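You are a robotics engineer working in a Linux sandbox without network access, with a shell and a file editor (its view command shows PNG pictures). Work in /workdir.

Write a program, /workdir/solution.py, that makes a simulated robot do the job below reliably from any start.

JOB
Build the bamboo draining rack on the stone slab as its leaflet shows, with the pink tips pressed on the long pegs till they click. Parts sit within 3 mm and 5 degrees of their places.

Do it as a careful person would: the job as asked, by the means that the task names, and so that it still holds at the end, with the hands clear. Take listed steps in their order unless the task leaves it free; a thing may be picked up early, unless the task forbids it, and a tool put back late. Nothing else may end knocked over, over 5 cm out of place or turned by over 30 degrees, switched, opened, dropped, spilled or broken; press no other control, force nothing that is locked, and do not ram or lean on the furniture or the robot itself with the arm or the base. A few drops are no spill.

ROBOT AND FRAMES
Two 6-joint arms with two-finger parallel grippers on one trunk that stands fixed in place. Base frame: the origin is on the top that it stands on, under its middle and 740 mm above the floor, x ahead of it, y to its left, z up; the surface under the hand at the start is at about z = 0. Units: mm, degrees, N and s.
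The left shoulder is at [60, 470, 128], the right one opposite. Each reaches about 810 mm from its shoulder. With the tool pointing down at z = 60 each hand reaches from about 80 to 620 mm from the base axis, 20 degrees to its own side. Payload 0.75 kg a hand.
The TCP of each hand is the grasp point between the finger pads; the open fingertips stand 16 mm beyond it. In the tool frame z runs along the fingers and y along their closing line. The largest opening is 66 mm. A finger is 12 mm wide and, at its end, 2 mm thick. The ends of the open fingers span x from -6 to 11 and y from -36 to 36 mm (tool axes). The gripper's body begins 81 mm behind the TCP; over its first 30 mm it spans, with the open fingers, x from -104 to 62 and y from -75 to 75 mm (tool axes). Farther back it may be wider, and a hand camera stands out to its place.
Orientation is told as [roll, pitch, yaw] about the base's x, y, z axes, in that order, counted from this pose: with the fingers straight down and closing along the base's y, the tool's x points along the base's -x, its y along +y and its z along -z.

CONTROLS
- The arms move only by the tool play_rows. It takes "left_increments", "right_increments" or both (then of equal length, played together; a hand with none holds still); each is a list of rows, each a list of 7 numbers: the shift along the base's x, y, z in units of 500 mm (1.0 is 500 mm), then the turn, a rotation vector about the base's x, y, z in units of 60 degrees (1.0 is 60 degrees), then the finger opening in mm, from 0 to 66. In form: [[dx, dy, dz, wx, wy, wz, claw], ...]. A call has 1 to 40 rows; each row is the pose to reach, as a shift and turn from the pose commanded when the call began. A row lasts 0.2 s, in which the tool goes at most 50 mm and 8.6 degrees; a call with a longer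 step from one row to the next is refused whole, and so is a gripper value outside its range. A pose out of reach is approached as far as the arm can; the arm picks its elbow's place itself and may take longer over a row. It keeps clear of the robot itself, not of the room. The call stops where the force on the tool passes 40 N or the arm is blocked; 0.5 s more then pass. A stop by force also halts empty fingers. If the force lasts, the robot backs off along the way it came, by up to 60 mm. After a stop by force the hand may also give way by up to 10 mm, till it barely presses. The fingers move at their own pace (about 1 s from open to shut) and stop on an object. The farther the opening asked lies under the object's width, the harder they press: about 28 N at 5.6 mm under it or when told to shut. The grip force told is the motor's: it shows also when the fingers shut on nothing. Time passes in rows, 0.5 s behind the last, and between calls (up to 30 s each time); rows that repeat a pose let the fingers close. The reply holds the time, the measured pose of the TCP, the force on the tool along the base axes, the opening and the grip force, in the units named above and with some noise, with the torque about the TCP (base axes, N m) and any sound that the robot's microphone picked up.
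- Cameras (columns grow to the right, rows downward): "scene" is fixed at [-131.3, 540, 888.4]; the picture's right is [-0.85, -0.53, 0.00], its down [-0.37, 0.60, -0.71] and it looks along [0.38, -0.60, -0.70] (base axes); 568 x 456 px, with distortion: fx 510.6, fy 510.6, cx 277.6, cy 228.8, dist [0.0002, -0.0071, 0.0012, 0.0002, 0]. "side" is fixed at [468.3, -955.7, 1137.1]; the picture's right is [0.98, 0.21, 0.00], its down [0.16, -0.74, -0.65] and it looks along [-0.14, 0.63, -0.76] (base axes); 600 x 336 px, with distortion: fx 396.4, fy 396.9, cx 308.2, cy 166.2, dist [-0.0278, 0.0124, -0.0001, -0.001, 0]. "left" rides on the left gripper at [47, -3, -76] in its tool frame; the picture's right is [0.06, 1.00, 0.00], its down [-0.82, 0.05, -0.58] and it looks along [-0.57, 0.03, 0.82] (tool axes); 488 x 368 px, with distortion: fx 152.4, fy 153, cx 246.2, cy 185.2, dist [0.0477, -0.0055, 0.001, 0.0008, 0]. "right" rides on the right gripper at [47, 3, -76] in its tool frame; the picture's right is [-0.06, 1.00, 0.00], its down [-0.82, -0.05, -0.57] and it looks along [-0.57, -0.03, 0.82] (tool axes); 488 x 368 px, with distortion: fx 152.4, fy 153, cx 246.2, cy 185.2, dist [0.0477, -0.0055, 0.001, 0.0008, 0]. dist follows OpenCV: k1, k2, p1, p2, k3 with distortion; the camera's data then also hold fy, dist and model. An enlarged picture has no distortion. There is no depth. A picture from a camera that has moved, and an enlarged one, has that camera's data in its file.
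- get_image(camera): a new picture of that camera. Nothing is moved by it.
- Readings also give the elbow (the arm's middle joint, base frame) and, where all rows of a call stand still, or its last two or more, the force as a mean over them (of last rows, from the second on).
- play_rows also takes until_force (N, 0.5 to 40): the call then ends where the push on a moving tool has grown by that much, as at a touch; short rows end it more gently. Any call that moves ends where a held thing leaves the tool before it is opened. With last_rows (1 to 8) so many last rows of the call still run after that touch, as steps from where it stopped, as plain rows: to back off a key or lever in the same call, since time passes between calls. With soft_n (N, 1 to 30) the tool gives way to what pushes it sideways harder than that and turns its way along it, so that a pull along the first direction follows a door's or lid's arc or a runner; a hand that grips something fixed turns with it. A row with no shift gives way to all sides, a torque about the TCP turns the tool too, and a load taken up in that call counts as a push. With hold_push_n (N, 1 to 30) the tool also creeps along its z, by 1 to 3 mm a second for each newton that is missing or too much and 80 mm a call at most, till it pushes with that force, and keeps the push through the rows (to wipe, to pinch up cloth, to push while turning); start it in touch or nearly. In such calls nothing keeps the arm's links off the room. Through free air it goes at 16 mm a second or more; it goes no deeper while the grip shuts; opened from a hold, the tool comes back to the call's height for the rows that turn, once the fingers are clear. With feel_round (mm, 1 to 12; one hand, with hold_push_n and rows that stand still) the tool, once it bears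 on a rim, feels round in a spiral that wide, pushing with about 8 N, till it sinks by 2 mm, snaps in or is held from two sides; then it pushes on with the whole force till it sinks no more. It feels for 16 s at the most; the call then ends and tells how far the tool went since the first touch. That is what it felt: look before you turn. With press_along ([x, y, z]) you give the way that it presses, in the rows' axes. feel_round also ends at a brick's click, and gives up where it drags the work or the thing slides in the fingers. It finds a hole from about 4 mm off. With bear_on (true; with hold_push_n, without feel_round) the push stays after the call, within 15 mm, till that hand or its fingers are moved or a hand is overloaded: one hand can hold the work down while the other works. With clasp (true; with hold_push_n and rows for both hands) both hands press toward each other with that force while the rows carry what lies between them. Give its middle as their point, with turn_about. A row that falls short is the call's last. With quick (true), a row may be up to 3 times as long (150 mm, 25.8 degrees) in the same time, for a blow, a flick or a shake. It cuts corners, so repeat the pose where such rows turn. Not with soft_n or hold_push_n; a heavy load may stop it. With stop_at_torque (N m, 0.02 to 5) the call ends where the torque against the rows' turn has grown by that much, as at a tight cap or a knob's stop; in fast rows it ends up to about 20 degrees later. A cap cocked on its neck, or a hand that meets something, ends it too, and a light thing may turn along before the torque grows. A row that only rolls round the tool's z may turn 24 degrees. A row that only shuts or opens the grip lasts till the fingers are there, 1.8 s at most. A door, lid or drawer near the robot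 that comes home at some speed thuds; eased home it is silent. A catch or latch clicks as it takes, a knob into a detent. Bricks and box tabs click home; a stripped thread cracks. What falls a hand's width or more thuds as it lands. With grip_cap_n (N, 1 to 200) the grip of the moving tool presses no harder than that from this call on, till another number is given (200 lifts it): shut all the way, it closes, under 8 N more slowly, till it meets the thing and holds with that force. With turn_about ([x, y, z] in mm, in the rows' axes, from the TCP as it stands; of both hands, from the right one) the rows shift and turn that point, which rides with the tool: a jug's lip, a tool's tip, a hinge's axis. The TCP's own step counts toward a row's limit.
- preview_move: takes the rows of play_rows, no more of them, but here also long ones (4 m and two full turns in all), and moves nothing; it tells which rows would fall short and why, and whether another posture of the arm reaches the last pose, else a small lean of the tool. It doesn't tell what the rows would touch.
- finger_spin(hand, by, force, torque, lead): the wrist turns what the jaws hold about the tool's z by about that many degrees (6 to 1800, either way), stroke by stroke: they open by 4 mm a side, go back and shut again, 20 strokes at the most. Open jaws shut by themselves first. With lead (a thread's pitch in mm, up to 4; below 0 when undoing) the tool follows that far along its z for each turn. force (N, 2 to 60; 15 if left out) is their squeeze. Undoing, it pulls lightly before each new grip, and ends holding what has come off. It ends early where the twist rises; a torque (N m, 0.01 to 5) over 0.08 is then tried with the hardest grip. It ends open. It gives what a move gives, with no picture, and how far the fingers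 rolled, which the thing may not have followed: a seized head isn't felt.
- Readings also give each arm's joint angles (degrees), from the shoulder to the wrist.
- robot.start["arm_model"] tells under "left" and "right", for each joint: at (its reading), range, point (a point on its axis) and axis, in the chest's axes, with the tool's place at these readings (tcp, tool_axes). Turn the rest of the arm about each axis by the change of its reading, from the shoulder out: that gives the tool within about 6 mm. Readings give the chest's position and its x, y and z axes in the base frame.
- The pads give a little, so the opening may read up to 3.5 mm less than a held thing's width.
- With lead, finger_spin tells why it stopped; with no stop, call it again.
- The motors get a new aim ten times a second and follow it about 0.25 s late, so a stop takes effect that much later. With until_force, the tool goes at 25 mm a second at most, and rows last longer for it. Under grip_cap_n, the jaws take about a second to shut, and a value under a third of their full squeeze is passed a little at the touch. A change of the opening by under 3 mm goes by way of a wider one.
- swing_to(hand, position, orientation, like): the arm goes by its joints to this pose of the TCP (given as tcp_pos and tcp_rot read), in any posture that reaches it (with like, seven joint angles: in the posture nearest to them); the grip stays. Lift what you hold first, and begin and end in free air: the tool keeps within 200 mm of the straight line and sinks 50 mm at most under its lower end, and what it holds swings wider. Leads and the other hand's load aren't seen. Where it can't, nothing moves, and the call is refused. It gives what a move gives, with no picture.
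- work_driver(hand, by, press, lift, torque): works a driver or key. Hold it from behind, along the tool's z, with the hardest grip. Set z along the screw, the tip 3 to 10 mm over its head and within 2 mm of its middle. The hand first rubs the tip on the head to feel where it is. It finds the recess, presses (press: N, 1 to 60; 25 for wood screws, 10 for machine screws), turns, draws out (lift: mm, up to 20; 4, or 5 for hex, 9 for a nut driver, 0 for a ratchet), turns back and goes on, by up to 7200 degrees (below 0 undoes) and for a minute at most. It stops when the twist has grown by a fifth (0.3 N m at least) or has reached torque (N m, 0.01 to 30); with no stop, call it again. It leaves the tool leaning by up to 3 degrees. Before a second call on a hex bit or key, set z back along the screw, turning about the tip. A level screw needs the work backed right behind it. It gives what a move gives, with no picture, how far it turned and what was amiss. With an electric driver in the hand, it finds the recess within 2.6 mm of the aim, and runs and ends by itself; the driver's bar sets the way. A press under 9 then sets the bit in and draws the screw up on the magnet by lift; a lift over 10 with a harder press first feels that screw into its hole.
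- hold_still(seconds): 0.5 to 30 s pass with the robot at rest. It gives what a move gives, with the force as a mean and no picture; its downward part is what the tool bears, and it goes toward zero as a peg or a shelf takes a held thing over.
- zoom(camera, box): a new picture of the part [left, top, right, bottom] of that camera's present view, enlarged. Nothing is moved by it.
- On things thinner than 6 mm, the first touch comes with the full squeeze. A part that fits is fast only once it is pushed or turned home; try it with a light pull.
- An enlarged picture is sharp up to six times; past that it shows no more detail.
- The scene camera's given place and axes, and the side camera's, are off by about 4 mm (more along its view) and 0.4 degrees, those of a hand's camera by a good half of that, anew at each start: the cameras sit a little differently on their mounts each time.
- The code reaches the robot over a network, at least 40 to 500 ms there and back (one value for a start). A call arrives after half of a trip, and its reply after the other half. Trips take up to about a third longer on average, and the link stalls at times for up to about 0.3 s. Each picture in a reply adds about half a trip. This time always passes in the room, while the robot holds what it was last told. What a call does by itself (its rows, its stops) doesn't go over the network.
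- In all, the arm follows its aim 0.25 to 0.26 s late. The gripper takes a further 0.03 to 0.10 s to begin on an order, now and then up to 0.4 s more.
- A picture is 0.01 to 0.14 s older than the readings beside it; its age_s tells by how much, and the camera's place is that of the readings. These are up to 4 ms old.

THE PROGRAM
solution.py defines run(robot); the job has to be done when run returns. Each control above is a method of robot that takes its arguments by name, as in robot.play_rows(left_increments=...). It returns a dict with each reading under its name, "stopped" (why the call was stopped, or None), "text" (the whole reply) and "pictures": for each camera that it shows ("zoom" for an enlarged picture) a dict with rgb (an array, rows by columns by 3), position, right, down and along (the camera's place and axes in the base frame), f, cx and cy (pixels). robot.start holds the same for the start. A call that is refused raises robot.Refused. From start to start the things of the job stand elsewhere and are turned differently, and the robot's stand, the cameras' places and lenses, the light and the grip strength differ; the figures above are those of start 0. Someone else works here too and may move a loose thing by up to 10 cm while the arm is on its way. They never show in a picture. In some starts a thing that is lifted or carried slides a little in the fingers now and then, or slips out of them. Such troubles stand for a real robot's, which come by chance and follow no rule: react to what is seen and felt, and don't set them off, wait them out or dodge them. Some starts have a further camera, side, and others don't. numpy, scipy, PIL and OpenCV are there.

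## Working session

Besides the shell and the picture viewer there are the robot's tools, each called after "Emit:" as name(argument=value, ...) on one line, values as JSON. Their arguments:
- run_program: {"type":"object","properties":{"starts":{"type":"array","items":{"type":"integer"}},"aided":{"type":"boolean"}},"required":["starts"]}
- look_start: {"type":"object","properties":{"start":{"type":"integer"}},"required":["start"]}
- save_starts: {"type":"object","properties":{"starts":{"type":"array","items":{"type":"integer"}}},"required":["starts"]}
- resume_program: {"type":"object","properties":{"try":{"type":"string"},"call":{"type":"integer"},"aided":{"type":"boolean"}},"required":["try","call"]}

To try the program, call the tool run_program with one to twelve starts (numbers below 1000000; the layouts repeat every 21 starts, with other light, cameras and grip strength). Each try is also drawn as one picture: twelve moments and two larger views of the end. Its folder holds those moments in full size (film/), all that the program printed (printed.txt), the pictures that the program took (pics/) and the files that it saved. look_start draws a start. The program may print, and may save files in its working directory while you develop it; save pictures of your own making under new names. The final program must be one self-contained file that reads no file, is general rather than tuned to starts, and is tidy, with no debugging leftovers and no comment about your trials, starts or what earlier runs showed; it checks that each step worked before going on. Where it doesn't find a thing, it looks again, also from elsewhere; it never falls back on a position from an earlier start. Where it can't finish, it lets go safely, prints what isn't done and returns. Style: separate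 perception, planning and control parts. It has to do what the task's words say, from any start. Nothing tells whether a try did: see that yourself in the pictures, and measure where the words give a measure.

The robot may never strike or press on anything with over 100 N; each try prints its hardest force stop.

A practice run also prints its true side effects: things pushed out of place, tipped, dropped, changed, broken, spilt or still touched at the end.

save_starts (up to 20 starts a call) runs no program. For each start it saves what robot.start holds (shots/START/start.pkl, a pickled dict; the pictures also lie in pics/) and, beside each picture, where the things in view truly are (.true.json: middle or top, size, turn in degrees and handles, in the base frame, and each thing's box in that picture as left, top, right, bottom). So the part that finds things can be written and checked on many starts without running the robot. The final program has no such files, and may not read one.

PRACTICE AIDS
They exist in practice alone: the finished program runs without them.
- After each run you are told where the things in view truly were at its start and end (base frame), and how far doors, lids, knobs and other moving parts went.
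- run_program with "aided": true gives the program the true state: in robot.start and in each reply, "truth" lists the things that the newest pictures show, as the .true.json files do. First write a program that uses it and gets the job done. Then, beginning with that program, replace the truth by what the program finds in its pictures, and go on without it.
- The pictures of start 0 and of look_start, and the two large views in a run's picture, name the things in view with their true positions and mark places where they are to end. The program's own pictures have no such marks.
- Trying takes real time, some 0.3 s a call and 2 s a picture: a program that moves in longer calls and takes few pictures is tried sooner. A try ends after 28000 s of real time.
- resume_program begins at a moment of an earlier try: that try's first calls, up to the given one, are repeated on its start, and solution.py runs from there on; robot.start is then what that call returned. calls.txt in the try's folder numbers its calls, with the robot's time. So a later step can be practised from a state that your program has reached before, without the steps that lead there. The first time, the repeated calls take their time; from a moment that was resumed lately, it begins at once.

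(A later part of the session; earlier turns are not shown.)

```bash
cd /workdir && cat src/80_job.py
```

```text
# ======================================================================== control: the job

SURVEY = {"right": ((5, 250, -5), (45, 250, -5), (85, 230, -5), (70, 430, 10), (52, 460, 12), (28, 460, 12), (5, 430, 5),
                    (10, 260, 0)),
          "left": ((20, 430, 10), (38, 460, 12), (60, 450, 10), (85, 300, 0), (55, 300, 0))}
SURVEY_HEIGHT = 290.0
PATIENCE, LOOKS = 12, 11


class Stuck(Exception):
    """The job can't be finished."""


def root_of(thing):
    return root_of(thing.parent) if isinstance(thing.parent, Thing) else thing


def corners_of(thing):
    return carry(thing.pose(), box_points(thing.shape.low, thing.shape.high, 1e3))


class Builder:
    """Does the leaflet's steps."""

    def __init__(self, robot):
        self.belief = Belief()
        self.arms = [Arm(robot, self.belief, side) for side in ("right", "left")]
        self.eyes = [Eye(robot, self.belief, name) for name in ("scene", "side") if name in robot.start["pictures"]]
        self.scene = Scene(self.belief, [arm.chain.shoulder for arm in self.arms])
        self.planner = Planner(self.arms, self.scene)
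        self.busy, self.seats = self.arms[1], {}

    # ---- moving

    def engage(self, arm):
        """Makes an arm the busy one, with the other out of its way."""
        if self.busy not in (None, arm):
            self.park(self.busy)
        self.busy = arm

    def travel(self, arm, goal):
        self.engage(arm)
        arm.follow(route(arm, self.planner.terrain(arm.held), moving_points(arm), attainable(arm.chain, goal)))

    def visit(self, arm, tool):
        """Takes a hand's camera to a place from which to look, or as near to it as the arm gets."""
        arm.grip = arm.grip if arm.held else WIDE_OPEN
        try:
            self.travel(arm, tool)
        except Trouble as trouble:
            self.planner.shun(arm, tool, 10)
            self.recover(trouble)

    def park(self, arm):
        self.visit(arm, view_pose(arm, 15, 260, 0, 280))
        self.busy = None

    @staticmethod
    def align(arm, goal, keys, tolerance):
        """Glides to a tool pose till the given points, in tool axes, lie within the tolerance of their aims."""
        for attempt in range(4):
            arm.glide(goal)
            miss = np.linalg.norm((carry(arm.tool(), keys) - carry(goal, keys)) * (1, 1, 0.5), axis=1).max()
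            if miss < tolerance + 0.3 * attempt:
                return
            arm.correct()
        if miss > 3.5:
            raise Trouble(f"the {arm.side} arm doesn't get to its aim")

    # ---- looking round

    def tour(self, swing=0):
        """Takes both hand cameras round over the table, calibrating them on the way; returns their views."""
        views = []
        for arm in self.arms:
            for bearing, radius, tilt in SURVEY[arm.side]:
                self.visit(arm, view_pose(arm, bearing + swing, radius, tilt, SURVEY_HEIGHT))
                if radius > 450:
                    arm.glide(arm.tool())
                if radius <= 300 and not arm.held:
                    arm.eye.calibrate()
                views.append(self.scene.view(arm.eye))
                self.scene.discover(LARGE, views[-1:])
        return views

    def inspect(self, frame):
        """An enlarged view of a spot from close by."""
        arm, tool = self.planner.vantage(frame[:3, 3], 200)
        if self.busy is not arm or np.linalg.norm(arm.tool()[:3, 3] - tool[:3, 3]) > 60:
            self.visit(arm, tool)
        return [self.scene.close_view(self.scene.view(arm.eye), frame[:3, 3] + 50 * UP, 45)]

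    def survey(self):
        """Finds the parts and what else stands on the table; looks again from elsewhere while any are missing."""
        views = self.tour()
        self.scene.review(views)
        views += [self.scene.view(eye, eye.wide) for eye in self.eyes]
        for swing in (-9, 9, None):
            self.scene.strangers = carve(views, self.belief.things)
            self.scene.discover(SMALL, views, self.inspect)
            if swing is None or not self.scene.missing(COUNTS):
                break
            views = self.tour(swing) + views[:13]
            self.scene.discover(LARGE, views)
        self.scene.strangers = carve(views, self.belief.things)

    def confirm(self, arm, thing):
        """Whether a thing is seen where it is believed to be, or at another of the places that it may have kept."""
        before = self.belief.snapshot()
        for haunt in [None] + thing.haunts:
            if haunt:
                self.scene.lay(thing, haunt.base, haunt.frame, 2, 1)
            if self.scene.look(arm.eye, corners_of(thing)).get(thing, 0) > 0.55:
                return True
            self.belief.restore(before)
        return False

    def seek(self, thing):
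        """Looks for a thing that isn't where it was: nearby from several places, then all over the table."""
        spot, views, search = thing.middle() * (1, 1, 0), [], Search(self.scene, thing)
        region = WORKTOP & (np.linalg.norm(GRID - spot[:2], axis=-1) < 200)
        for attempt in range(LOOKS):
            if attempt == LOOKS // 2:
                views, search, region = self.tour(), Search(self.scene, thing), WORKTOP
            else:
                arm, tool = self.planner.vantage(spot, 220 + 25 * (attempt % 3), [view.camera()[:3, 3] for view in views[-4:]])
                self.visit(arm, tool)
                views.append(self.scene.view(arm.eye))
                if attempt < 3 and self.confirm(arm, thing):
                    return
            if not thing.awkward and self.scene.locate(thing, find(thing.kind, views, region),
                                                    self.inspect if thing.kind in SMALL else lambda frame: views):
                return
            frames = search.frames(views, region) if thing.kind in HOLDS else []
            if frames and attempt != LOOKS // 2:
                views.append(self.scene.close_view(views[-1], frames[0][:3, 3], min(thing.shape.size.max() / 2 + 12, 70)))
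            if frames:
                spot = frames[0][:3, 3] * (1, 1, 0)
            if attempt > 1 and any(self.scene.adopt(thing, lookalikes(thing.kind, frame), views, True) for frame in frames[:2]):
                thing.awkward = True
                return
        raise Stuck(f"a {thing.kind} can't be found")

    @staticmethod
    def miss(thing):
        thing.astray = True
        return Trouble(f"the {thing.kind} isn't where it was")

    # ---- taking a part

    def pick(self, arm, thing, grasp):
        root, width, above = root_of(thing), girth(thing.shape, grasp), overhang(thing.shape, thing.pose(), grasp)
        span = width + 2 * abs(carry(inverse(grasp), thing.shape.middle)[1])
        self.planner.shun(arm, thing.pose() @ grasp, 3)
        arm.grip = opening_for(self.planner.terrain(thing), thing.pose() @ grasp, span)
        self.travel(arm, raised(thing.pose() @ grasp, above + HOVER))
        self.belief.loosen(root, *sliding(root, 1.2, 0.5))
        wide = self.scene.look(arm.eye)
        close = self.scene.look(arm.eye, around(pose(thing.top()), 45))
        if close.get(thing, 0) < FAINT or wide.get(thing, 1) < FAINT / 2:
            raise self.miss(thing if wide.get(root, 0) > 0.5 else root)
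        if arm.grip - span < 14:
            self.align(arm, raised(thing.pose() @ grasp, above + 4), FINGERTIP[None], 1.0)
        self.align(arm, thing.pose() @ grasp, FINGERTIP[None], 1.3)
        stood, opening = thing.pose(), arm.grip
        arm.set_grip(0)
        if not -4 < arm.width() - width < 2:
            arm.set_grip(opening)
            raise self.miss(root)
        self.take(arm, thing, stood)
        if root is not thing:
            arm.relax()
            arm.glide(raised(arm.tool(), PULL), 2.5, settle=False)
            self.belief.loosen(root, *sliding(root, 2.5, 1))

    def take(self, arm, thing, stood):
        """Hands a part over to the arm in the filter; the pads have centred it and squared it up."""
        thing.haunts = [Seat(thing.kind, thing.parent, thing.value, 0 if thing.parent is None else PULL - 6)]
        held = inverse(arm.tool()) @ stood
        axis = held[:3, np.argmax(np.abs(held[1, :3]))]
        across = unit(np.array([0, 1, 0]) - held[1, 2] * held[:3, 2]) if thing.shape.round else axis * np.sign(axis[1])
        held[:3, :3] = turn(np.cross(across, (0, 1, 0))) @ held[:3, :3]
        held[1, 3] -= carry(held, thing.shape.middle)[1]
        self.belief.put(thing, arm.hand, held, spread((1.0, 0.35, 1.0), (0.5, 1.2, 0.5)), arm.tool())
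        arm.held = thing

    # ---- setting a part down

    def sight_held(self, arm, points, slides):
        """Looks at the held part, which may have slid along the pads; returns its support and that of all in view.

        Of the slides to allow for, a longer one is taken only if it fits the pictures clearly better.
        """
        thing, eye = arm.held, arm.eye
        pictures = [eye.shot(), eye.shot(eye.box_round(points, 3))]
        before, best = self.belief.snapshot(), (-1, None, None)
        for slide in slides:
            self.belief.restore(before)
            self.belief.loosen(thing, spread((slide, 0.1, slide), (0.2, 1.3 * slide, 0.2)), arm.tool())
            supports = [eye.observe(picture, self.belief.things) for picture in pictures]
            mark = np.mean([support[thing] for support in supports if thing in support] or [0])
            if mark > best[0] + 0.18:
                best = (mark, supports[0], self.belief.snapshot())
            if best[0] > 0.75:
                break
        self.belief.restore(best[2])
        return best[:2]

    def approach(self, arm, seat):
        """Looks at the held part and at its seat from above everything, then takes it down to just over the seat."""
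        thing, grasped = arm.held, arm.held.value
        self.travel(arm, self.planner.showing(arm, raised(seat.pose(), seat.depth + 18) @ inverse(grasped)))
        points = carry(thing.pose(), outline_points(thing.shape))
        seen = carry(inverse(arm.eye.node.pose()), points)
        far_end = pose(points[np.argmin(seen[:, 1] / np.linalg.norm(seen, axis=1))])
        mark, support = self.sight_held(arm, around(far_end, 35), (2, 6, 15))
        if mark < FAINT:
            raise Trouble(f"the {thing.kind} can't be made out in the hand")
        if np.linalg.norm(to_twist(inverse(grasped) @ thing.value) / spread(8, 5)) > 1:
            raise Trouble(f"the {thing.kind} has slid in the fingers")
        if seat.base:
            self.check_base(root_of(seat.base), support, 1)
        self.travel(arm, raised(seat.pose(), seat.depth + 18) @ inverse(thing.value))

    def check_base(self, root, support, unseen):
        if np.median([support[member] for member in self.scene.family(root) if member in support] or [unseen]) < FAINT:
            raise self.miss(root)

    def release(self, arm, parent, sigma):
        thing = arm.held
        arm.relax()
        where, grasp, arm.held = thing.pose(), inverse(thing.value), None
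        self.belief.put(thing, parent, where if parent is None else inverse(parent.pose()) @ where, sigma)
        arm.set_grip(opening_for(self.planner.terrain(thing), arm.tool(), girth(thing.shape, grasp)))
        arm.follow(rise(arm, arm.tool(), arm.tool()[2, 3] + overhang(thing.shape, where, grasp) + HOVER))

    def set_down(self, arm, seat):
        thing = arm.held
        self.lower(arm, lambda height: raised(seat.pose(), height) @ inverse(thing.value), 18, -1, 2)
        self.release(arm, None, spread(1, 1))
        rest = flat(0, 0, 0, yaw_of(thing.pose() @ inverse(seat.pose()))) @ seat.pose()
        self.scene.lay(thing, None, flat(*(thing.middle() - carry(rest, thing.shape.middle))[:2]) @ rest, 2.5, 1)
        self.scene.look(arm.eye)

    @staticmethod
    def lower(arm, goal, start, end, push):
        """Goes down through the given heights with the friction shaken out, and bears on the part at the end."""
        heights = np.r_[np.linspace(start, end, int((start - end) / 2) + 4), [end] * 5]
        pushes = np.clip(np.arange(len(heights)) - len(heights) + 7, 0, 4) / 4 * push
        bearing = arm.bearing(arm.held.pose()[:3, 3], -UP)
        joints = np.array([arm.joints_for(goal(height)) for height in heights]) + pushes[:, None] * bearing
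        arm.play(joints + shaking(np.r_[np.full(len(heights) - 3, 1.8), 1.2, 0.7, 0]))

    @staticmethod
    def feel_round(arm, goal, height, radius):
        """Circles outward under a light push, so that the part finds its opening."""
        shares = np.r_[np.linspace(0.25, 1, 26), 0.7, 0.4, 0, 0]
        circle = [pose((share * radius * np.cos(i * 0.6), share * radius * np.sin(i * 0.6), 0)) @ goal(height)
                  for i, share in enumerate(shares)]
        bearing = arm.bearing(arm.held.pose()[:3, 3], -2 * UP)
        arm.play(np.array([arm.joints_for(tool) for tool in circle]) + bearing + shaking(1.8 * np.ceil(shares)))

    def insert(self, arm, seat):
        """Lines the held part up over its seat and feels it home; False if it stays on the rim."""
        thing, root = arm.held, root_of(seat.base)

        def goal(height):
            return raised(seat.pose(), height) @ inverse(thing.value)

        def height_left():
            return seat.miss(thing)[1]

        mouth = around(raised(seat.pose(), seat.depth), 45)
        self.belief.loosen(root, *sliding(root, 0.8, 0.25))
        if seat.base is not root:
            self.belief.loosen(seat.base, spread((0.2, 0.2, 0.1), (0.6, 0.6, 0)))
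        self.check_base(root, self.sight_held(arm, mouth, (0.5, 5))[1], 0)
        arm.glide(goal(seat.depth + 4))
        self.scene.look(arm.eye, mouth)
        self.align(arm, goal(seat.depth + 2.5), carry(thing.value, seat.keys), 1.2)
        entry, arm.clicked = seat.depth - 4, False
        self.lower(arm, goal, seat.depth + 2.5, entry, 0)
        if height_left() > entry + 2:
            self.feel_round(arm, goal, entry, 3.0)
        if height_left() > entry + 2:
            return arm.clicked
        self.lower(arm, goal, entry, 0, 3)
        if seat.kind == "tip":
            return self.press(arm, goal) or height_left() < 1
        if height_left() > 1.5:
            self.feel_round(arm, goal, 0, 2.0)
        return height_left() < max(2.5, seat.depth - 10)

    @staticmethod
    def press(arm, goal):
        """Pushes harder and harder along the peg till the tip clicks."""
        bearing = arm.bearing(arm.held.pose()[:3, 3], -UP)
        for force in (6, 9, 12, 16, 20):
            if not arm.clicked:
                arm.play(arm.joints_for(goal(0)) + force * bearing + shaking([1.2, 1.2, 0.8, 0.5, 0]))
        return arm.clicked

    def check_seated(self, arm, thing, seat):
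        """Looks whether a part that was let go has settled in its seat."""
        above = seat.miss(thing)[1]
        if above > 2.5:
            self.belief.put(thing, seat.base, raised(seat.frame, above / 2), spread((1.2, 1.2, above / 2), (1.2, 1.2, 0)))
        support = self.scene.look(arm.eye, around(pose(thing.top()), 60))
        beside, above = seat.miss(thing)
        if arm.clicked:
            return
        if support.get(thing, 1) < FAINT / 2:
            thing.haunts = [seat]
            raise self.miss(thing)
        if beside > (3.5 if seat.keys.any() else 6) or above > (3 if seat.keys.any() else 4):
            raise Trouble(f"the {thing.kind} doesn't sit right")

    def put_down(self, arm, seat):
        """Brings the held part to a seat or to a place on the table and leaves it there."""
        thing = arm.held
        self.approach(arm, seat)
        if seat.base is None:
            return self.set_down(arm, seat)
        thing.haunts = thing.haunts[:1] + [seat]
        if not self.insert(arm, seat):
            raise Trouble(f"the {thing.kind} doesn't go in")
        self.release(arm, seat.base, spread(1.2, (0.4, 1.2, 0.8) if seat.keys.any() else (1.2, 1.2, 0)))
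        self.check_seated(arm, thing, seat)

    def fix(self, thing, seat, spin):
        """Notes a part as built."""
        lean = 0.8 if thing.kind.endswith("peg") else 0.05
        self.belief.put(thing, seat.base, seat.spun(spin).frame, spread((0.3, 0.3, 0.1), (lean, lean, 0.1)))
        thing.built, seat.part = True, thing

    def place(self, move):
        seat = move.seat.spun(move.spin)
        self.planner.shun(move.arm, seat.pose() @ inverse(move.thing.value), 1.5)
        self.put_down(move.arm, seat)
        if seat.base:
            self.fix(move.thing, move.seat, move.spin)

    # ---- the steps

    def recover(self, trouble):
        """Takes the strain out of the busy arm and notes a part that has left its fingers."""
        print(f"setback: {trouble}")
        arm = self.busy
        if arm is None:
            return
        if arm.lost_hold():
            thing, where, arm.held = arm.held, arm.held.pose(), None
            thing.astray = thing.awkward = True
            self.scene.lay(thing, None, flat(*carry(where, thing.shape.middle)[:2], 0, yaw_of(where)), 1, 1)
        with suppress(Trouble):
            arm.anchor(arm.linkage.q)

    def find_strays(self, seats):
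        """Seeks the things that aren't where they were; a part that turns up in an empty seat counts as built."""
        for thing in [thing for thing in self.belief.things if thing.astray]:
            self.seek(thing)
            thing.astray, thing.haunts = False, []
            for seat in seats:
                spin = yaw_of(inverse(seat.pose()) @ thing.pose())
                spin = np.pi * round(spin / np.pi) if seat.keys.any() else spin
                if thing.kind == seat.kind != "tip" and thing.parent is seat.base and max(seat.spun(spin).miss(thing)) < 2.5:
                    self.fix(thing, seat, spin)

    def advance(self, kind, seats):
        """Seats one more part of a kind, or brings one within reach."""
        things = [arm.held for arm in self.arms if arm.held] or self.scene.loose(kind)
        if not things:
            raise Stuck(f"a {kind} is missing")
        for _ in range(12):
            move = self.planner.next_move(things, seats)
            if move.cost >= RISKY:
                break
            arm, thing = move.arm, move.thing
            self.engage(arm)
            grasp = move.grasp if arm.held else self.planner.pick_grasp(move)
            ends = [move.seat.spun(move.spin).pose() @ move.grasp] + ([] if arm.held else [thing.pose() @ grasp])
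            barred = [tool for tool in ends if not arm.reaches(tool)]
            if not barred:
                if not arm.held:
                    self.pick(arm, thing, grasp)
                return self.place(move)
            self.planner.shun(arm, barred[0], FAR)
        self.put_back()
        raise Trouble(f"no arm can bring a {kind} to its place")

    def put_back(self):
        """Returns what the hands hold to where it was taken from."""
        for arm in self.arms:
            if arm.held:
                self.put_down(arm, arm.held.haunts[0])

    def step(self, kind):
        """Fills the seats of one kind, for as long as the setbacks are few."""
        seats = self.seats.setdefault(kind, seats_for(kind, self.scene))
        for _ in range(2 * len(seats) + PATIENCE):
            empty = [seat for seat in seats if seat.part is None]
            if not empty:
                return
            try:
                if any(thing.astray for thing in self.belief.things):
                    self.find_strays(empty)
                else:
                    self.advance(kind, empty)
            except Trouble as trouble:
                self.recover(trouble)
        raise Stuck(f"too many setbacks with a {kind}")

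    def build(self):
        if self.scene.missing(["slab"]):
            raise Stuck("the slab can't be found")
        for kind in STEPS:
            self.step(kind)

    def finish(self):
        """Leaves nothing in the hands and takes them clear of the rack."""
        for task in (self.put_back, self.put_back, lambda: self.busy and self.park(self.busy)):
            try:
                task()
            except Trouble as trouble:
                self.recover(trouble)

    def undone(self):
        """The number of parts of each kind that aren't in their places."""
        left = {kind: count - sum(thing.built for thing in self.scene.of_kind(kind)) for kind, count in STEPS.items()}
        return {kind: count for kind, count in left.items() if count}


def run(robot):
    builder = Builder(robot)
    try:
        builder.survey()
        builder.build()
    except (Trouble, Stuck) as reason:
        builder.recover(f"{reason}; giving up")
    builder.finish()
    undone = builder.undone()
    print("not in place: " + ", ".join(f"{count} x {kind}" for kind, count in undone.items()) if undone else "the rack is built")
```

```bash
cd /workdir && cat src/56_search.py src/57_scene.py src/58_seats.py
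```

```text
# ======================================================================== perception: a part that fell

def laid(shape):
    """The pose that puts a part's middle at the origin and its long axis along x."""
    return pose(rotation=turn((0, 90 * DEG * shape.round, 0))) @ pose(-shape.middle)


def squared(shape, frame, direction):
    """A part's pose, turned about its middle till its nearest face or its round side looks in a direction."""
    local = direction @ frame[:3, :3]
    nearest = np.abs(local) == np.abs(local).max()
    normal = unit(local * ((1, 1, 0) if shape.round and not nearest[2] else nearest))
    swing = Rotation.align_vectors(direction, frame[:3, :3] @ normal)[0].as_matrix()
    return pose(carry(frame, shape.middle), swing @ frame[:3, :3]) @ pose(-shape.middle)


def rested(shape, frame):
    """The pose in which a part rests on the table, if the given one is much like it; else None."""
    rest = squared(shape, frame, UP)
    rest[2, 3] += shape.size[np.argmax(np.abs(rest[2, :3]))] / 2 - carry(rest, shape.middle)[2]
    corners = box_points(shape.low, shape.high, 1e3)
    return rest if np.abs(carry(rest, corners) - carry(frame, corners))[:, 2].max() < 7 else None


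def lookalikes(kind, frame):
    """The poses in which a part has much the same outline as when it lies along the x axis of a frame."""
    if kind == "tip":
        frame = pose(frame[:3, 3])
        turns = [turn(UP * yaw * DEG) for yaw in range(0, 360, 30)] + [turn((0, pitch * DEG, 0)) for pitch in (-90, 90)]
    else:
        turns = [turn(UP * yaw * DEG) @ turn((roll * DEG, 0, 0))
                 for yaw in ((0, 180) if kind in ("rail", "long peg", "cup") else (0,))
                 for roll in ((0, 90, 180, 270) if kind in ("rail", "bar") else (0,))]
    return [frame @ pose(rotation=rotation) @ laid(SHAPES[kind]) for rotation in turns]


class Search:
    """Finds a part that may lie anyhow, by where views show its material and the known things don't explain it."""

    LEVELS = np.arange(5, 72, 6)

    def __init__(self, scene, thing):
        self.belief, self.thing, self.maps = scene.belief, thing, {}
        self.clutter = cv2.dilate(np.where(WORKTOP, scene.strangers, 1).astype(np.float32), disc(2))
        solids = [solid for other in self.belief.things if other is not thing for solid in solids_of(other)]
        self.ground = cv2.erode(height_map(solids), disc(1))
        half = np.abs(laid(thing.shape)[:3, :3] @ thing.shape.size) / 2 - 1
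        self.length, self.body = half[0], box_points(-half, half, (half[0] / 8 + 3, min(half[1], 15), half[2]))
        if thing.shape.round:
            self.body[:, 1:] *= half[1] / np.maximum(np.linalg.norm(self.body[:, 1:], axis=1, keepdims=True), half[1])

    def stopped(self, eye, rays):
        """Which rays meet things that stood there all along, or pass beside the table."""
        heights = np.arange(0, eye[2], 14)
        points = eye[:2] + rays[:, None, :2] * ((heights - eye[2]) / np.minimum(rays[:, 2:], -0.01))[..., None]
        return np.any(self.clutter[cells_of(points)] > heights, 1)

    def maps_of(self, view):
        """For each pixel, the distance of the known things and how much it speaks for the part or against it."""
        if view not in self.maps:
            camera, material, (width, height) = view.camera(), self.thing.shape.material, view.picture.size
            pixels = np.moveaxis(np.mgrid[0.5:height:2, 0.5:width:2], 0, -1)[..., ::-1]
            placed = [(other.shape, other.pose()) for other in self.belief.things if other is not self.thing]
            rays = view.picture.rays(pixels) @ camera[:3, :3].T
            depth, owner, expected, _ = trace(placed, camera[:3, 3], rays)
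            depth, explained = (cv2.resize(image.reshape(pixels.shape[:2]).astype(np.float32), None, fx=2, fy=2, interpolation=cv2.INTER_NEAREST)
                                for image in (depth, (expected == material) | ((owner < 0) & self.stopped(camera[:3, 3], rays))))
            share = view.materials[material].astype(np.float32)
            explained = cv2.dilate(explained, disc(1 + view.picture.focal[0] / 250))[:height, :width]
            self.maps[view] = depth, share * (1 - 0.9 * explained) - 1.3 * (1 - share)
        return self.maps[view]

    def gain(self, views, points):
        total = np.zeros(points.shape[:-1])
        for view in views:
            depth, gain = self.maps_of(view)
            pixels, shown = view.pixels(points)
            x, y = np.moveaxis(np.clip(np.rint(pixels), 0, view.picture.size - 1).astype(int), -1, 0)
            total += gain[y, x] * (shown & (np.linalg.norm(points - view.camera()[:3, 3], axis=-1) < depth[y, x]))
        return total

    def grow(self, views, seed):
        """The score and the frame of the best way to lay the part through a point."""
        random, count = self.belief.random, 2400
        pitches = np.where(random.random(count) < 0.5, 0, np.minimum(random.uniform(0, 115 if self.thing.shape.round else 50, count), 90))
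        angles = np.c_[random.uniform(-np.pi, np.pi, count), -pitches * DEG, np.zeros(count)]
        along = Rotation.from_euler("ZYX", angles).apply((self.length, 0, 0)) * random.uniform(-1, 1, (count, 1))
        trials = np.c_[seed + along + random.normal(size=(count, 3)) * (3, 3, 6), angles]
        scale = np.r_[1, 1, 1, 1 / self.length, 1 / self.length, 0 if self.thing.shape.round else 1 / 30]
        for width in (10, 8, 6, 4, 3, 3, 2, 2, 1.5, 1, 0.7):
            points = np.swapaxes(Rotation.from_euler("ZYX", trials[:, 3:]).as_matrix() @ self.body.T + trials[:, :3, None], 1, 2)
            gaps = np.min(points[..., 2] - self.ground[cells_of(points)], 1)
            scores = (self.gain(views, points).mean(1) - np.minimum(np.abs(gaps - 1), 8 - gaps.clip(None, 0) / 4) / 15
                      - 0.1 * np.abs(np.sin(2 * trials[:, 4:])).sum(1))
            best = trials[np.argsort(-scores)[:15]]
            trials = np.vstack([best, np.repeat(best, 20, 0) + random.normal(size=(300, 6)) * random.random((300, 6)) ** 2 * 1.5 * width * scale])
        return scores.max(), pose(best[0, :3], Rotation.from_euler("ZYX", best[0, 3:]).as_matrix())

    def frames(self, views, region):
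        """Likely frames, best first, along whose x axis the part lies within a region of the grid."""
        inside = (region & (self.clutter < 15))[::2, ::2]
        seeds = np.array([np.c_[GRID[::2, ::2][inside], np.full(inside.sum(), level)] for level in self.LEVELS])
        volume = np.zeros(inside.shape + (len(self.LEVELS),), np.float32)
        volume[inside] = self.gain(views, seeds).T
        gains = (volume - 0.8 * cv2.blur(np.maximum(volume, 0), (19, 19)) - self.LEVELS / 1000)[inside].T.ravel()
        found = [self.grow(views, seeds.reshape(-1, 3)[i]) for i in peaks(gains, seeds.reshape(-1, 3), 0.4, 45, 4)]
        return [frame for score, frame in sorted(found, key=lambda pair: -pair[0]) if score > 0]

# ======================================================================== perception: the scene

COUNTS = {"slab": 1, "rail": 2, "plate": 1, "bar": 4, "holder": 1, "cup": 1, "tip": 4}
LARGE, SMALL = ("slab", "rail", "plate", "bar", "holder"), ("cup", "tip")
UNSEEN_HEIGHT = 245
NOWHERE = flat(-3000, 0, 0, -np.pi / 2)
WORKTOP = np.all((GRID > (-50, -640)) & (GRID < (740, 480)), -1)


def around(frame, radius):
    """Points that span a patch round a pose."""
    return frame[:3, 3] + radius * np.vstack([np.eye(3)[:2], -np.eye(3)[:2]])


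def sliding(thing, shift, angle):
    """The doubt of a thing that may have slid and turned on what bears it, and the frame in which that is given."""
    spins_unseen = thing.shape.round and abs(thing.pose()[2, 2]) > 0.99
    return spread((shift, shift, 0.01), (0.01, 0.01, 0.01 if spins_unseen else angle)), pose(thing.middle())


class Scene:
    """What is known of the table, and the ways to learn more."""

    def __init__(self, belief, shoulders):
        self.belief, self.beyond_robot = belief, np.linalg.norm(GRID, axis=-1) > 75
        for shoulder in shoulders:
            self.beyond_robot &= np.linalg.norm(GRID - shoulder[:2], axis=-1) > 160
        self.strangers = np.full(CELLS, UNSEEN_HEIGHT, np.float32)

    def clutter(self):
        """The heights of what is neither a known thing nor the robot."""
        return self.strangers * self.beyond_robot

    def of_kind(self, kind):
        return [thing for thing in self.belief.things if thing.kind == kind]

    def loose(self, kind):
        return [thing for thing in self.of_kind(kind) if not thing.built]

    def family(self, root):
        """A thing with all that stands on it."""
        return [root] + [member for thing in self.belief.things if thing.parent is root for member in self.family(thing)]

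    def missing(self, kinds):
        return [kind for kind in kinds if len(self.of_kind(kind)) < COUNTS[kind]]

    def lay(self, thing, parent, frame, shift, angle):
        """Puts a thing at a pose from which it may have slid by about a shift and turned by about an angle."""
        self.belief.put(thing, parent, frame, np.zeros(6))
        self.belief.loosen(thing, *sliding(thing, shift, angle))

    def look(self, eye, points=None):
        """Fits one picture, enlarged round the points if any are given; returns the support of the things in it."""
        picture = eye.shot(None if points is None else eye.box_round(points, 3))
        return eye.observe(picture, self.belief.things)

    def view(self, eye, picture=None):
        """Fits a whole picture and keeps it for finding things."""
        picture = picture or eye.shot()
        eye.observe(picture, self.belief.things)
        return View(eye, picture)

    def close_view(self, view, spot, radius):
        """An enlarged view of the space round a spot, taken from where the given view was."""
        eye = view.eye
        return View(eye, eye.shot(eye.box_round(spot + box_points(-np.ones(3), np.ones(3), 2) * radius, 5)), view.table)

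    def create(self, kind):
        """A new thing, not yet placed; a holder comes with its pegs."""
        thing = self.belief.add(Thing(kind, NOWHERE), np.zeros(6))
        if kind == "holder":
            for peg, y in (("long peg", HOLDER_ROWS), ("short peg", -HOLDER_ROWS)):
                for x in (np.arange(4) - 1.5) * HOLDER_PITCH:
                    self.belief.add(Thing(peg, flat(x, y, HOLDER_FLOOR), thing), spread((0.7, 0.7, 0.1), (0.8, 0.8, 0.01)))
        return thing

    def taken(self, frame, root):
        """Whether another thing stands where this one is proposed."""
        for other in self.belief.things:
            if other.parent is None and other is not root:
                inside = carry(inverse(other.pose()), frame[:3, 3])[:2]
                if np.all(np.abs(inside) < other.shape.high[:2] + 4) and (other.kind != "slab" or root.kind == "holder"):
                    return True
        return False

    def suppose(self, thing, frame):
        """Puts a part that fell at a pose that was found by its rough outline."""
        rest, angle = rested(thing.shape, frame), 14 if thing.kind == "tip" else 3
        if rest is not None:
            return self.lay(thing, None, rest, 3, angle)
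        sigma = spread(2, (angle, angle, 0.01) if thing.shape.round else (6, 2, 2))
        return self.belief.put(thing, None, frame, sigma, frame @ pose(thing.shape.middle))

    def merit(self, root, frame, views, fallen):
        """Puts a thing at a pose and fits it to the views that show it best; returns how well they bear it out."""
        if fallen:
            self.suppose(root, frame)
        else:
            self.lay(root, None, frame, 60, 15)
        family, marks = self.family(root), []

        def showing(view):
            pixels, shown = view.pixels(carry(frame, box_points(root.shape.low, root.shape.high, 25)))
            return shown.mean() ** 4 * view.picture.focal[0] / np.linalg.norm(view.camera()[:3, 3] - frame[:3, 3])

        for rank, view in enumerate(sorted(views, key=showing, reverse=True)[:3]):
            with view.eye.back_at(view.stance):
                if rank == 0 and not fallen:
                    self.belief.tie(root, view.eye.node, 6, 3)
                support = view.eye.observe(view.picture, family)
            matches = {thing: view.agreement(self.belief.things, thing) for thing in support}
            if matches.get(root):
                values = [support[thing] * min(1, match[0] / 0.8) for thing, match in matches.items() if match]
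                marks.append(((support[root] * min(1, matches[root][0] / 0.8) + np.mean(values)) / 2, matches[root][1]))
        return np.mean(marks, 0) if marks else np.zeros(2)

    def adopt(self, root, frames, views, fallen=False):
        """Gives a thing the best of several poses, if the views bear that out."""
        before, trials = self.belief.snapshot(), []
        for frame in frames:
            merit, shading = self.merit(root, frame, views, fallen)
            trials.append((merit + 0.5 * shading * (fallen or root.kind == "rail"), merit, self.belief.snapshot()))
            self.belief.restore(before)
        _, merit, state = max(trials, key=lambda trial: trial[0])
        self.belief.restore(state if merit > 0.55 else before)
        return merit > 0.55

    def locate(self, root, frames, views_of):
        """Tries likely poses on the table for a thing, either way round if that matters; True once one is borne out."""
        while frames:
            frame = frames.pop(0)
            spins = (0, np.pi) if root.kind in ("rail", "holder") else (np.pi * (frame[:3, 0] @ root.pose()[:3, 0] < 0),)
            if not self.taken(frame, root) and self.adopt(root, [frame @ flat(0, 0, 0, spin) for spin in spins], views_of(frame)):
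                return True
        return False

    def discover(self, kinds, views, views_of=None):
        """Adds the things of these kinds that the views show and that aren't known yet."""
        for kind in self.missing(kinds):
            frames = find(kind, views, WORKTOP)
            while frames and self.missing([kind]):
                thing = self.create(kind)
                if not self.locate(thing, frames, views_of or (lambda frame: views)):
                    for member in self.family(thing):
                        self.belief.remove(member)

    def review(self, views):
        """With the cameras now calibrated by first guesses, finds the large things anew in all views together."""
        for thing in list(self.belief.things):
            self.belief.remove(thing)
        self.belief.cov *= 2
        self.discover(LARGE, views)

# ======================================================================== planning: the leaflet

STEPS = {"rail": 2, "bar": 4, "plate": 1, "long peg": 4, "tip": 4, "short peg": 4, "cup": 1}
TIP_SEAT = LONG_PEG - SPIGOT + 1.2


class Seat:
    """Where a part belongs, as a pose on another thing or on the table, and how deep it goes in after its first touch."""

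    def __init__(self, kind, base, frame, depth):
        self.kind, self.base, self.frame, self.depth, self.part = kind, base, frame, depth, None
        reach = {"rail": PIN_X, "bar": GAUGE, "plate": GAUGE}.get(kind, 0)
        self.keys = np.array([(-reach, 0, 0), (reach, 0, 0)])

    def pose(self):
        return self.frame if self.base is None else self.base.pose() @ self.frame

    def spun(self, spin):
        return Seat(self.kind, self.base, self.frame @ flat(0, 0, 0, spin), self.depth)

    def miss(self, thing):
        """How far the part's mating points lie beside and above their places."""
        off = carry(inverse(self.pose()) @ thing.pose(), self.keys) - self.keys
        return np.linalg.norm(off[:, :2], axis=1).max(), off[:, 2].max()


def seats_for(kind, scene):
    slab, rail_top = scene.of_kind("slab")[0], SLAB_TOP + RAIL_HEIGHT
    bar_foot = SLAB_TOP + NOTCH_FLOOR - BAR_LAP
    if kind == "rail":
        return [Seat(kind, slab, flat(0, y, SLAB_TOP), PIN_HEIGHT) for y in (-GAUGE, GAUGE)]
    if kind == "bar":
        return [Seat(kind, slab, flat(x, 0, bar_foot, np.pi / 2), rail_top - bar_foot) for x in NOTCHES]
    if kind == "plate":
        return [Seat(kind, slab, flat(DOWEL_X, 0, rail_top, np.pi / 2), DOWEL_HEIGHT)]
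    if kind == "tip":
        return [Seat(kind, peg, flat(0, 0, TIP_SEAT), LONG_PEG - TIP_SEAT) for peg in scene.of_kind("long peg") if peg.built]
    if kind == "cup":
        return [Seat(kind, slab, flat(DOWEL_X, 0, SLAB_TOP), RAIL_HEIGHT + PLATE_HEIGHT)]
    return [Seat(kind, slab, flat(x, y, PEG_FOOT), bar_foot + BAR_HEIGHT - PEG_FOOT)
            for x in (NOTCHES[:2] if kind == "long peg" else NOTCHES[2:]) for y in (-GAUGE, GAUGE)]
```

```bash
cd /workdir && cat src/65_grasps.py
```

```text
# ======================================================================== planning: grasps

# How an upright part is held: fingertip height over its foot, offsets along it, tilts about the closing line (degrees),
# and how many turns leave it looking the same; then the places along its length at which a fallen one is held.
Hold = namedtuple("Hold", "height offsets tilts symmetry stations")
HOLDS = {"rail": Hold(5, (18,), (0, 15, -15), 1, (18, -22, 55, -68, 120, -112, 145, -150)),
         "bar": Hold(5, (0, 16, -16, 32, -32), (0, 15, 30, -15), 2, (0, 28, -28, 67, -67)),
         "plate": Hold(3.5, (0,), (0, 15, 30, -15), 2, (0, 25, -25, 55, -55)),
         "long peg": Hold(92, (0,), (0, 12, 24, 34), 24, (65, 95, 40, 109, 10)),
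         "short peg": Hold(54, (0,), (0, 12, 24, 34), 24, (45, 68, 25, 7)),
         "tip": Hold(4, (0,), (0, 9, 18, 27, 36, -12, -22, -32, -40), 24, (8,)),
         "cup": Hold(78, (0,), (0, 12, 24, 34), 24, (60, 85, 30))}
FINGERTIP = np.array([FINGERTIP_X, 0, FINGERTIP_Z])
ASIDES = (10, -10, 19, -19)
EASY, RISKY, FAR = 9.0, 45.0, 1e3
HOVER, PULL = 25.0, 26.0

# A way to move a part: the arm, the tool's pose in the part's frame, the seat and the part's spin in it.
Move = namedtuple("Move", "cost arm thing grasp seat spin")


def leaning(tilt):
    """The tool's rotation when tilted from straight down about its closing line, by degrees."""
    return turn((0, -tilt * DEG, 0)) @ TOOL_DOWN


@cache
def upright_styles(kind):
    """Tool poses in the frame of a part that stands on its foot, each with a dislike."""
    hold = HOLDS[kind]
    return [(pose((offset, 0, hold.height), leaning(tilt)) @ pose(-FINGERTIP), abs(offset) / 25 + (tilt / 26) ** 2 + 0.6 * (tilt < 0))
            for offset in hold.offsets for tilt in hold.tilts]


@cache
def fallen_styles(kind):
    """Tool poses from all sides in the frame of a part, where it clears the gripper's body, each with a dislike."""
    shape, styles = SHAPES[kind], []
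    rolls = (0, 90, 270) if kind in ("rail", "bar") else (0,)
    for (rank, station), tilt, roll in itertools.product(enumerate(HOLDS[kind].stations), range(-170, 181, 10), rolls):
        centre = (0, 0, station) if shape.round else (station, 0, shape.middle[2])
        grasp = pose(centre, turn((roll * DEG, 0, 0)) @ leaning(tilt)) @ pose(UP * shape.size.min() / 4 - FINGERTIP)
        if np.all(np.any(np.abs(carry(grasp, BODY_POINTS) - shape.middle) > shape.size / 2 + 5, 1)):
            styles.append((grasp, 2 + 1.5 * rank + (tilt / 60) ** 2 + 2 * (tilt < 0)))
    return styles


def tipped(shape):
    """The pose in which a round part lies on the table, and any other stands on its end."""
    return pose(UP * shape.size[0] / 2, turn((0, 90 * DEG, 0))) @ pose(-shape.middle)


def girth(shape, grasp):
    """A part's width between the pads."""
    return shape.size[np.argmax(np.abs(grasp[:3, 1]))]


def overhang(shape, frame, grasp):
    """How far a part at a pose rises above the fingertips that hold it."""
    return carry(frame, outline_points(shape))[:, 2].max() - carry(frame @ grasp, FINGERTIP)[2]


def opening_for(terrain, tool, width):
    """The widest of a few openings round a width for which the fingers have room."""
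    openings = np.minimum(width + np.array([20, 15, 10]), WIDE_OPEN)
    room = [np.count_nonzero(terrain.depths(carry(tool, gripper_points(opening)))[:2] < 1) for opening in openings]
    return float(openings[np.argmax(room)])


def view_pose(arm, bearing, radius, tilt, height):
    """A tool pose by its bearing toward the middle of the table (degrees), its radius from the shoulder and its tilt."""
    swung = flat(*arm.chain.shoulder[:2], height, -np.sign(arm.chain.shoulder[1]) * bearing * DEG)
    return swung @ pose((radius, 0, 0), leaning(tilt))


@cache
def outline_points(shape):
    """Points round a part, in its own frame."""
    return box_points(shape.low, shape.high, 12)


def moving_points(arm):
    """Points round the gripper and what it holds, in tool axes."""
    load = [carry(arm.held.value, outline_points(arm.held.shape))] if arm.held else []
    return np.vstack([gripper_points(arm.grip if arm.held is None else arm.width())] + load)


def awkwardness(chain, tool):
    """Nought for an easy posture, FAR for one that the arm can't hold steadily."""
    if tool[2, 2] > -0.4 or abs(tool[2, 1]) > 0.6:
        return FAR
    stretch, wrist = chain.stretch(tool), tool[:3, 3] - chain.hand * tool[:3, 2] - chain.shoulder
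    if stretch > 0.965 or np.hypot(*wrist[:2]) < 120:
        return FAR
    q = chain.joints(tool)
    if chain.margin(q) < 4 * DEG or q[4] < 18 * DEG or abs(q[3]) > 100 * DEG:
        return FAR
    near = intrusion(chain, raised(tool, PULL / 2), PULL / 2) if stretch < 0.7 else -np.inf
    return ((max(0, stretch - 0.88) / 0.045) ** 2 + max(0, 1 - chain.margin(q) / (20 * DEG)) + 0.4 * abs(q[3]) + 0.1 * abs(q[5])
            + 20 * tool[2, 1] ** 2 + (max(0, near + 6) / 6) ** 2 + FAR * (near > 8))


class Grasps:
    """The ways in which an arm may hold a part: tool poses in its frame, by style and by spin about its axis."""

    def __init__(self, arm, thing):
        self.arm, self.thing, count = arm, thing, max(HOLDS[thing.kind].symmetry, 2)
        self.spins = np.arange(count) * 2 * np.pi / count
        styles = upright_styles(thing.kind) * thing.upright() + fallen_styles(thing.kind) * (thing.awkward or not thing.upright())
        if arm.held is thing:
            styles = [(inverse(thing.value), 0)]
        self.dislikes = np.array([dislike for _, dislike in styles])
        self.poses = [[flat(0, 0, 0, spin) @ grasp for spin in self.spins] for grasp, _ in styles]

    def least(self, costs):
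        return np.min(costs + self.dislikes[:, None])

    def join(self, first, last, goal):
        """The cheapest move from the cost tables of its two ends."""
        total = first[:, :, None] + last[:, None, :] + self.dislikes[:, None, None]
        if HOLDS[self.thing.kind].symmetry == 1:
            total = total + FAR * (1 - np.eye(len(self.spins)))
        style, start, end = np.unravel_index(np.argmin(total), total.shape)
        return Move(total[style, start, end], self.arm, self.thing, self.poses[style][start], goal, self.spins[end] - self.spins[start])


class Planner:
    """Chooses arms, grasps and resting places."""

    def __init__(self, arms, scene):
        self.arms, self.scene, self.shunned = arms, scene, []
        self.fixtures = [column(0, 0, 54, 0, 70), column(0, 0, 24, 0, 300)]
        for arm in arms:
            x, y, _ = arm.chain.shoulder
            self.fixtures += [column(x, y, 108, 0, 14), column(x, y, 68, 0, 85), column(x, y, 54, 0, 165)]

    def terrain(self, without=None):
        things = [thing for thing in self.scene.belief.things if thing is not without]
        solids = self.fixtures + [solid for thing in things for solid in solids_of(thing)]
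        return Terrain(solids, self.scene.clutter())

    def shun(self, arm, tool, penalty):
        """Makes a tool pose that didn't work out, and those like it, dearer."""
        self.shunned.append((arm, tool, penalty))

    def penalty(self, arm, tool):
        return sum(penalty for other, failed, penalty in self.shunned
                   if other is arm and np.linalg.norm((tool - failed)[:3, 3]) < 12 and np.abs(tool - failed)[:3, :3].max() < 0.23)

    def cost(self, arm, terrain, thing, frame, grasp, aside=0):
        """The cost of a grasp of a part at a pose, with the jaws' middle that far aside of the part's."""
        tool = frame @ grasp @ pose((0, aside, 0))
        cost = awkwardness(arm.chain, tool) + abs(aside) / 8
        if cost >= FAR:
            return FAR
        gripper = gripper_points(min(girth(thing.shape, grasp) + 2 * abs(aside) + 10, WIDE_OPEN))
        points = carry(tool, gripper)
        if np.linalg.norm(frame[:2, 3] - arm.chain.shoulder[:2]) < 165:
            points = np.vstack([points, carry(attainable(arm.chain, tool, 2 * PULL), gripper)])
        lift = terrain.lift(np.vstack([points, carry(frame, outline_points(thing.shape))]))
        short = max(arm.chain.stretch(raised(tool, max(lift, overhang(thing.shape, frame, grasp) + HOVER))) - 0.96, 0)
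        return cost + terrain.crowding(points) + (short / 0.015) ** 2 + self.penalty(arm, tool)

    def entry(self, arm, terrain, thing, grasp):
        """The cost of taking a grasp and how far aside to take it: a loose tip slides to the middle as the jaws shut."""
        best = (self.cost(arm, terrain, thing, thing.pose(), grasp), 0)
        if thing.kind == "tip" and best[0] > 2:
            best = min([best] + [(self.cost(arm, terrain, thing, thing.pose(), grasp, aside), aside) for aside in ASIDES])
        return best

    def costs(self, grasps, terrain, frame):
        """The cost of each grasp of a part at a pose."""
        return np.array([[self.cost(grasps.arm, terrain, grasps.thing, frame, grasp) for grasp in row] for row in grasps.poses])

    def first_costs(self, grasps, terrain):
        """The cost of taking each grasp where the part is now; in the hand, only the present one is to be had."""
        if grasps.arm.held is grasps.thing:
            return np.where(grasps.spins == 0, 0, FAR)[None]
        return np.array([[self.entry(grasps.arm, terrain, grasps.thing, grasp)[0] for grasp in row] for row in grasps.poses])

    def pick_grasp(self, move):
        """The tool's pose in the part's frame before the jaws shut."""
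        return move.grasp @ flat(0, self.entry(move.arm, self.terrain(move.thing), move.thing, move.grasp)[1])

    def able(self, thing):
        """The arms that may move a part."""
        return [arm for arm in self.arms if arm.held is thing] or self.arms

    def moves(self, things, seats):
        """For each seat, the best move there of each of the things by each arm, cheapest first."""
        found = [[] for _ in seats]
        starts = [self.terrain(thing) for thing in things]
        around = starts[0] if len(things) == 1 else self.terrain()
        for arm in self.able(things[0]):
            ends = [self.costs(Grasps(arm, things[0]), around, seat.pose()) for seat in seats]
            for thing, terrain in zip(things, starts):
                grasps = Grasps(arm, thing)
                first = self.first_costs(grasps, terrain)
                for options, seat, last in zip(found, seats, ends):
                    options.append(grasps.join(first, last, seat))
        return [sorted(options, key=lambda move: move.cost) for options in found]

    def rests(self, terrain, shape, rest, arms, spins):
        """Free poses on the table for a part that rests in a given way, those first that the arms reach best."""
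        spots = np.mgrid[90:560:20, -440:441:20].reshape(2, -1).T
        distances = np.linalg.norm(spots[:, None] - [arm.chain.shoulder[:2] for arm in arms], axis=2)
        for x, y in spots[np.argsort(np.abs(distances - 380).max(1))][:400]:
            for yaw in range(0, 360 // min(spins, 12), 30):
                frame = flat(x, y, 0, yaw * DEG) @ rest
                depths = terrain.depths(carry(frame, outline_points(shape)))
                if depths[-2] < 1:
                    yield frame, 1.5 * (depths[-1] > 1)

    def detour(self, thing, seat, rest):
        """The best move to a free place on the table, to rest there in a given way, at the cost of going on to the seat as well."""
        terrain, resting = self.terrain(thing), Thing(thing.kind, rest)
        givers = [(grasps, self.first_costs(grasps, terrain)) for grasps in (Grasps(arm, thing) for arm in self.able(thing))]
        takers = [(grasps, self.costs(grasps, terrain, seat.pose())) for grasps in (Grasps(arm, resting) for arm in self.arms)]
        pairs = [(giver.least(first) + taker.least(last), giver, first, taker, last) for giver, first in givers for taker, last in takers]
        best, spins = Move(FAR, *[None] * 5), HOLDS[thing.kind].symmetry if resting.upright() else 1
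        for least, giver, first, taker, last in sorted(pairs, key=lambda pair: pair[0]):
            if least + EASY > min(best.cost, RISKY + EASY):
                break
            for frame, cramped in itertools.islice(self.rests(terrain, thing.shape, rest, (giver.arm, taker.arm), spins), 30):
                move = giver.join(first, self.costs(giver, terrain, frame), Seat(thing.kind, None, frame, 0))
                if move.cost < best.cost:
                    onward = taker.join(self.costs(taker, terrain, frame), last, seat)
                    best = min(best, move._replace(cost=move.cost + onward.cost + cramped), key=lambda option: option.cost)
        return best

    def next_move(self, things, seats):
        """The move to make next; a part that fell goes first, unless it is hemmed in."""
        groups = [[thing] for thing in things if thing.awkward] + [[thing for thing in things if not thing.awkward]]
        return min((self.best_move(group, seats) for group in groups if group), key=lambda move: move.cost - 20 * move.thing.awkward)

    def best_move(self, things, seats):
        """A move to the seat that has the fewest easy ones, or by way of the table if it has none."""
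        options, awkward = self.moves(things, seats), things[0].awkward
        easy = [0 if awkward else sum(move.cost < EASY for move in moves) for moves in options]
        index = min(range(len(seats)), key=lambda i: (easy[i] == 0, easy[i], -options[i][0].cost * (1 if easy[i] else -1)))
        move = options[index][0]
        if move.cost < EASY:
            return move
        rests = [np.eye(4)] * (not move.thing.kind.endswith("peg")) + [tipped(move.thing.shape)] * awkward
        detours = [self.detour(thing, seats[index], rest) for thing in things for rest in rests]
        return min([move] + detours, key=lambda option: option.cost + 5 * (option is not move))

    def vantage(self, spot, height, used=()):
        """An arm and a tool pose from which its camera sees a spot well, if possible not from a place used before."""
        best = (np.inf, None, None)
        for arm in [arm for arm in self.arms if arm.held] or self.arms:
            bearing, points, terrain = np.arctan2(*(spot - arm.chain.shoulder)[1::-1]), moving_points(arm), self.terrain(arm.held)
            for swing, tilt, ahead in itertools.product((0, 45, -45, 90, -90, 140, -140), (0, 14, 28), (0, 70, 150)):
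                tool = flat(*spot[:2], height, bearing + swing * DEG) @ pose((-ahead, 0, 0), leaning(tilt))
                camera = tool @ arm.eye.node.value
                seen = carry(inverse(camera), spot)
                sight = spot + (0, 0, 25) + np.linspace(0.1, 0.9, 17)[:, None] * (camera[:3, 3] - spot)
                cost = (0.3 * awkwardness(arm.chain, tool) + max(terrain.lift(carry(tool, points)), 0) / 10 + ahead / 150
                        + 6 * abs(seen[1] / seen[2] + 0.4) + 3 * (terrain.depths(sight)[0] > 0) + abs(swing) / 200
                        + sum(3 * (np.linalg.norm(camera[:3, 3] - other) < 90) for other in used) + self.penalty(arm, tool))
                best = min(best, (cost, arm, tool), key=lambda option: option[0])
        return best[1:]

    def showing(self, arm, tool):
        """A pose above everything near the given one, where the held part is seen against something unlike it."""
        thing, terrain, points = arm.held, self.terrain(arm.held), moving_points(arm)
        others = [(other.shape, other.pose()) for other in self.scene.belief.things if other is not thing]
        corners = carry(thing.value, box_points(thing.shape.low - 3, thing.shape.high + 3, 1e3))
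        options = []
        for shift in itertools.product((0, 35, -35, 70, -70), repeat=2):
            spot = flat(*shift) @ tool
            spot = attainable(arm.chain, spot, max(terrain.lift(carry(spot, points)), 0))
            camera = (spot @ arm.eye.node.value)[:3, 3]
            behind = trace(others, camera, unit(carry(spot, corners) - camera))[2]
            options.append((np.sum(behind == thing.shape.material) + np.linalg.norm((spot - tool)[:3, 3]) / 70
                            + min(awkwardness(arm.chain, spot), 6) / 3, spot))
        return min(options, key=lambda option: option[0])[1]
```

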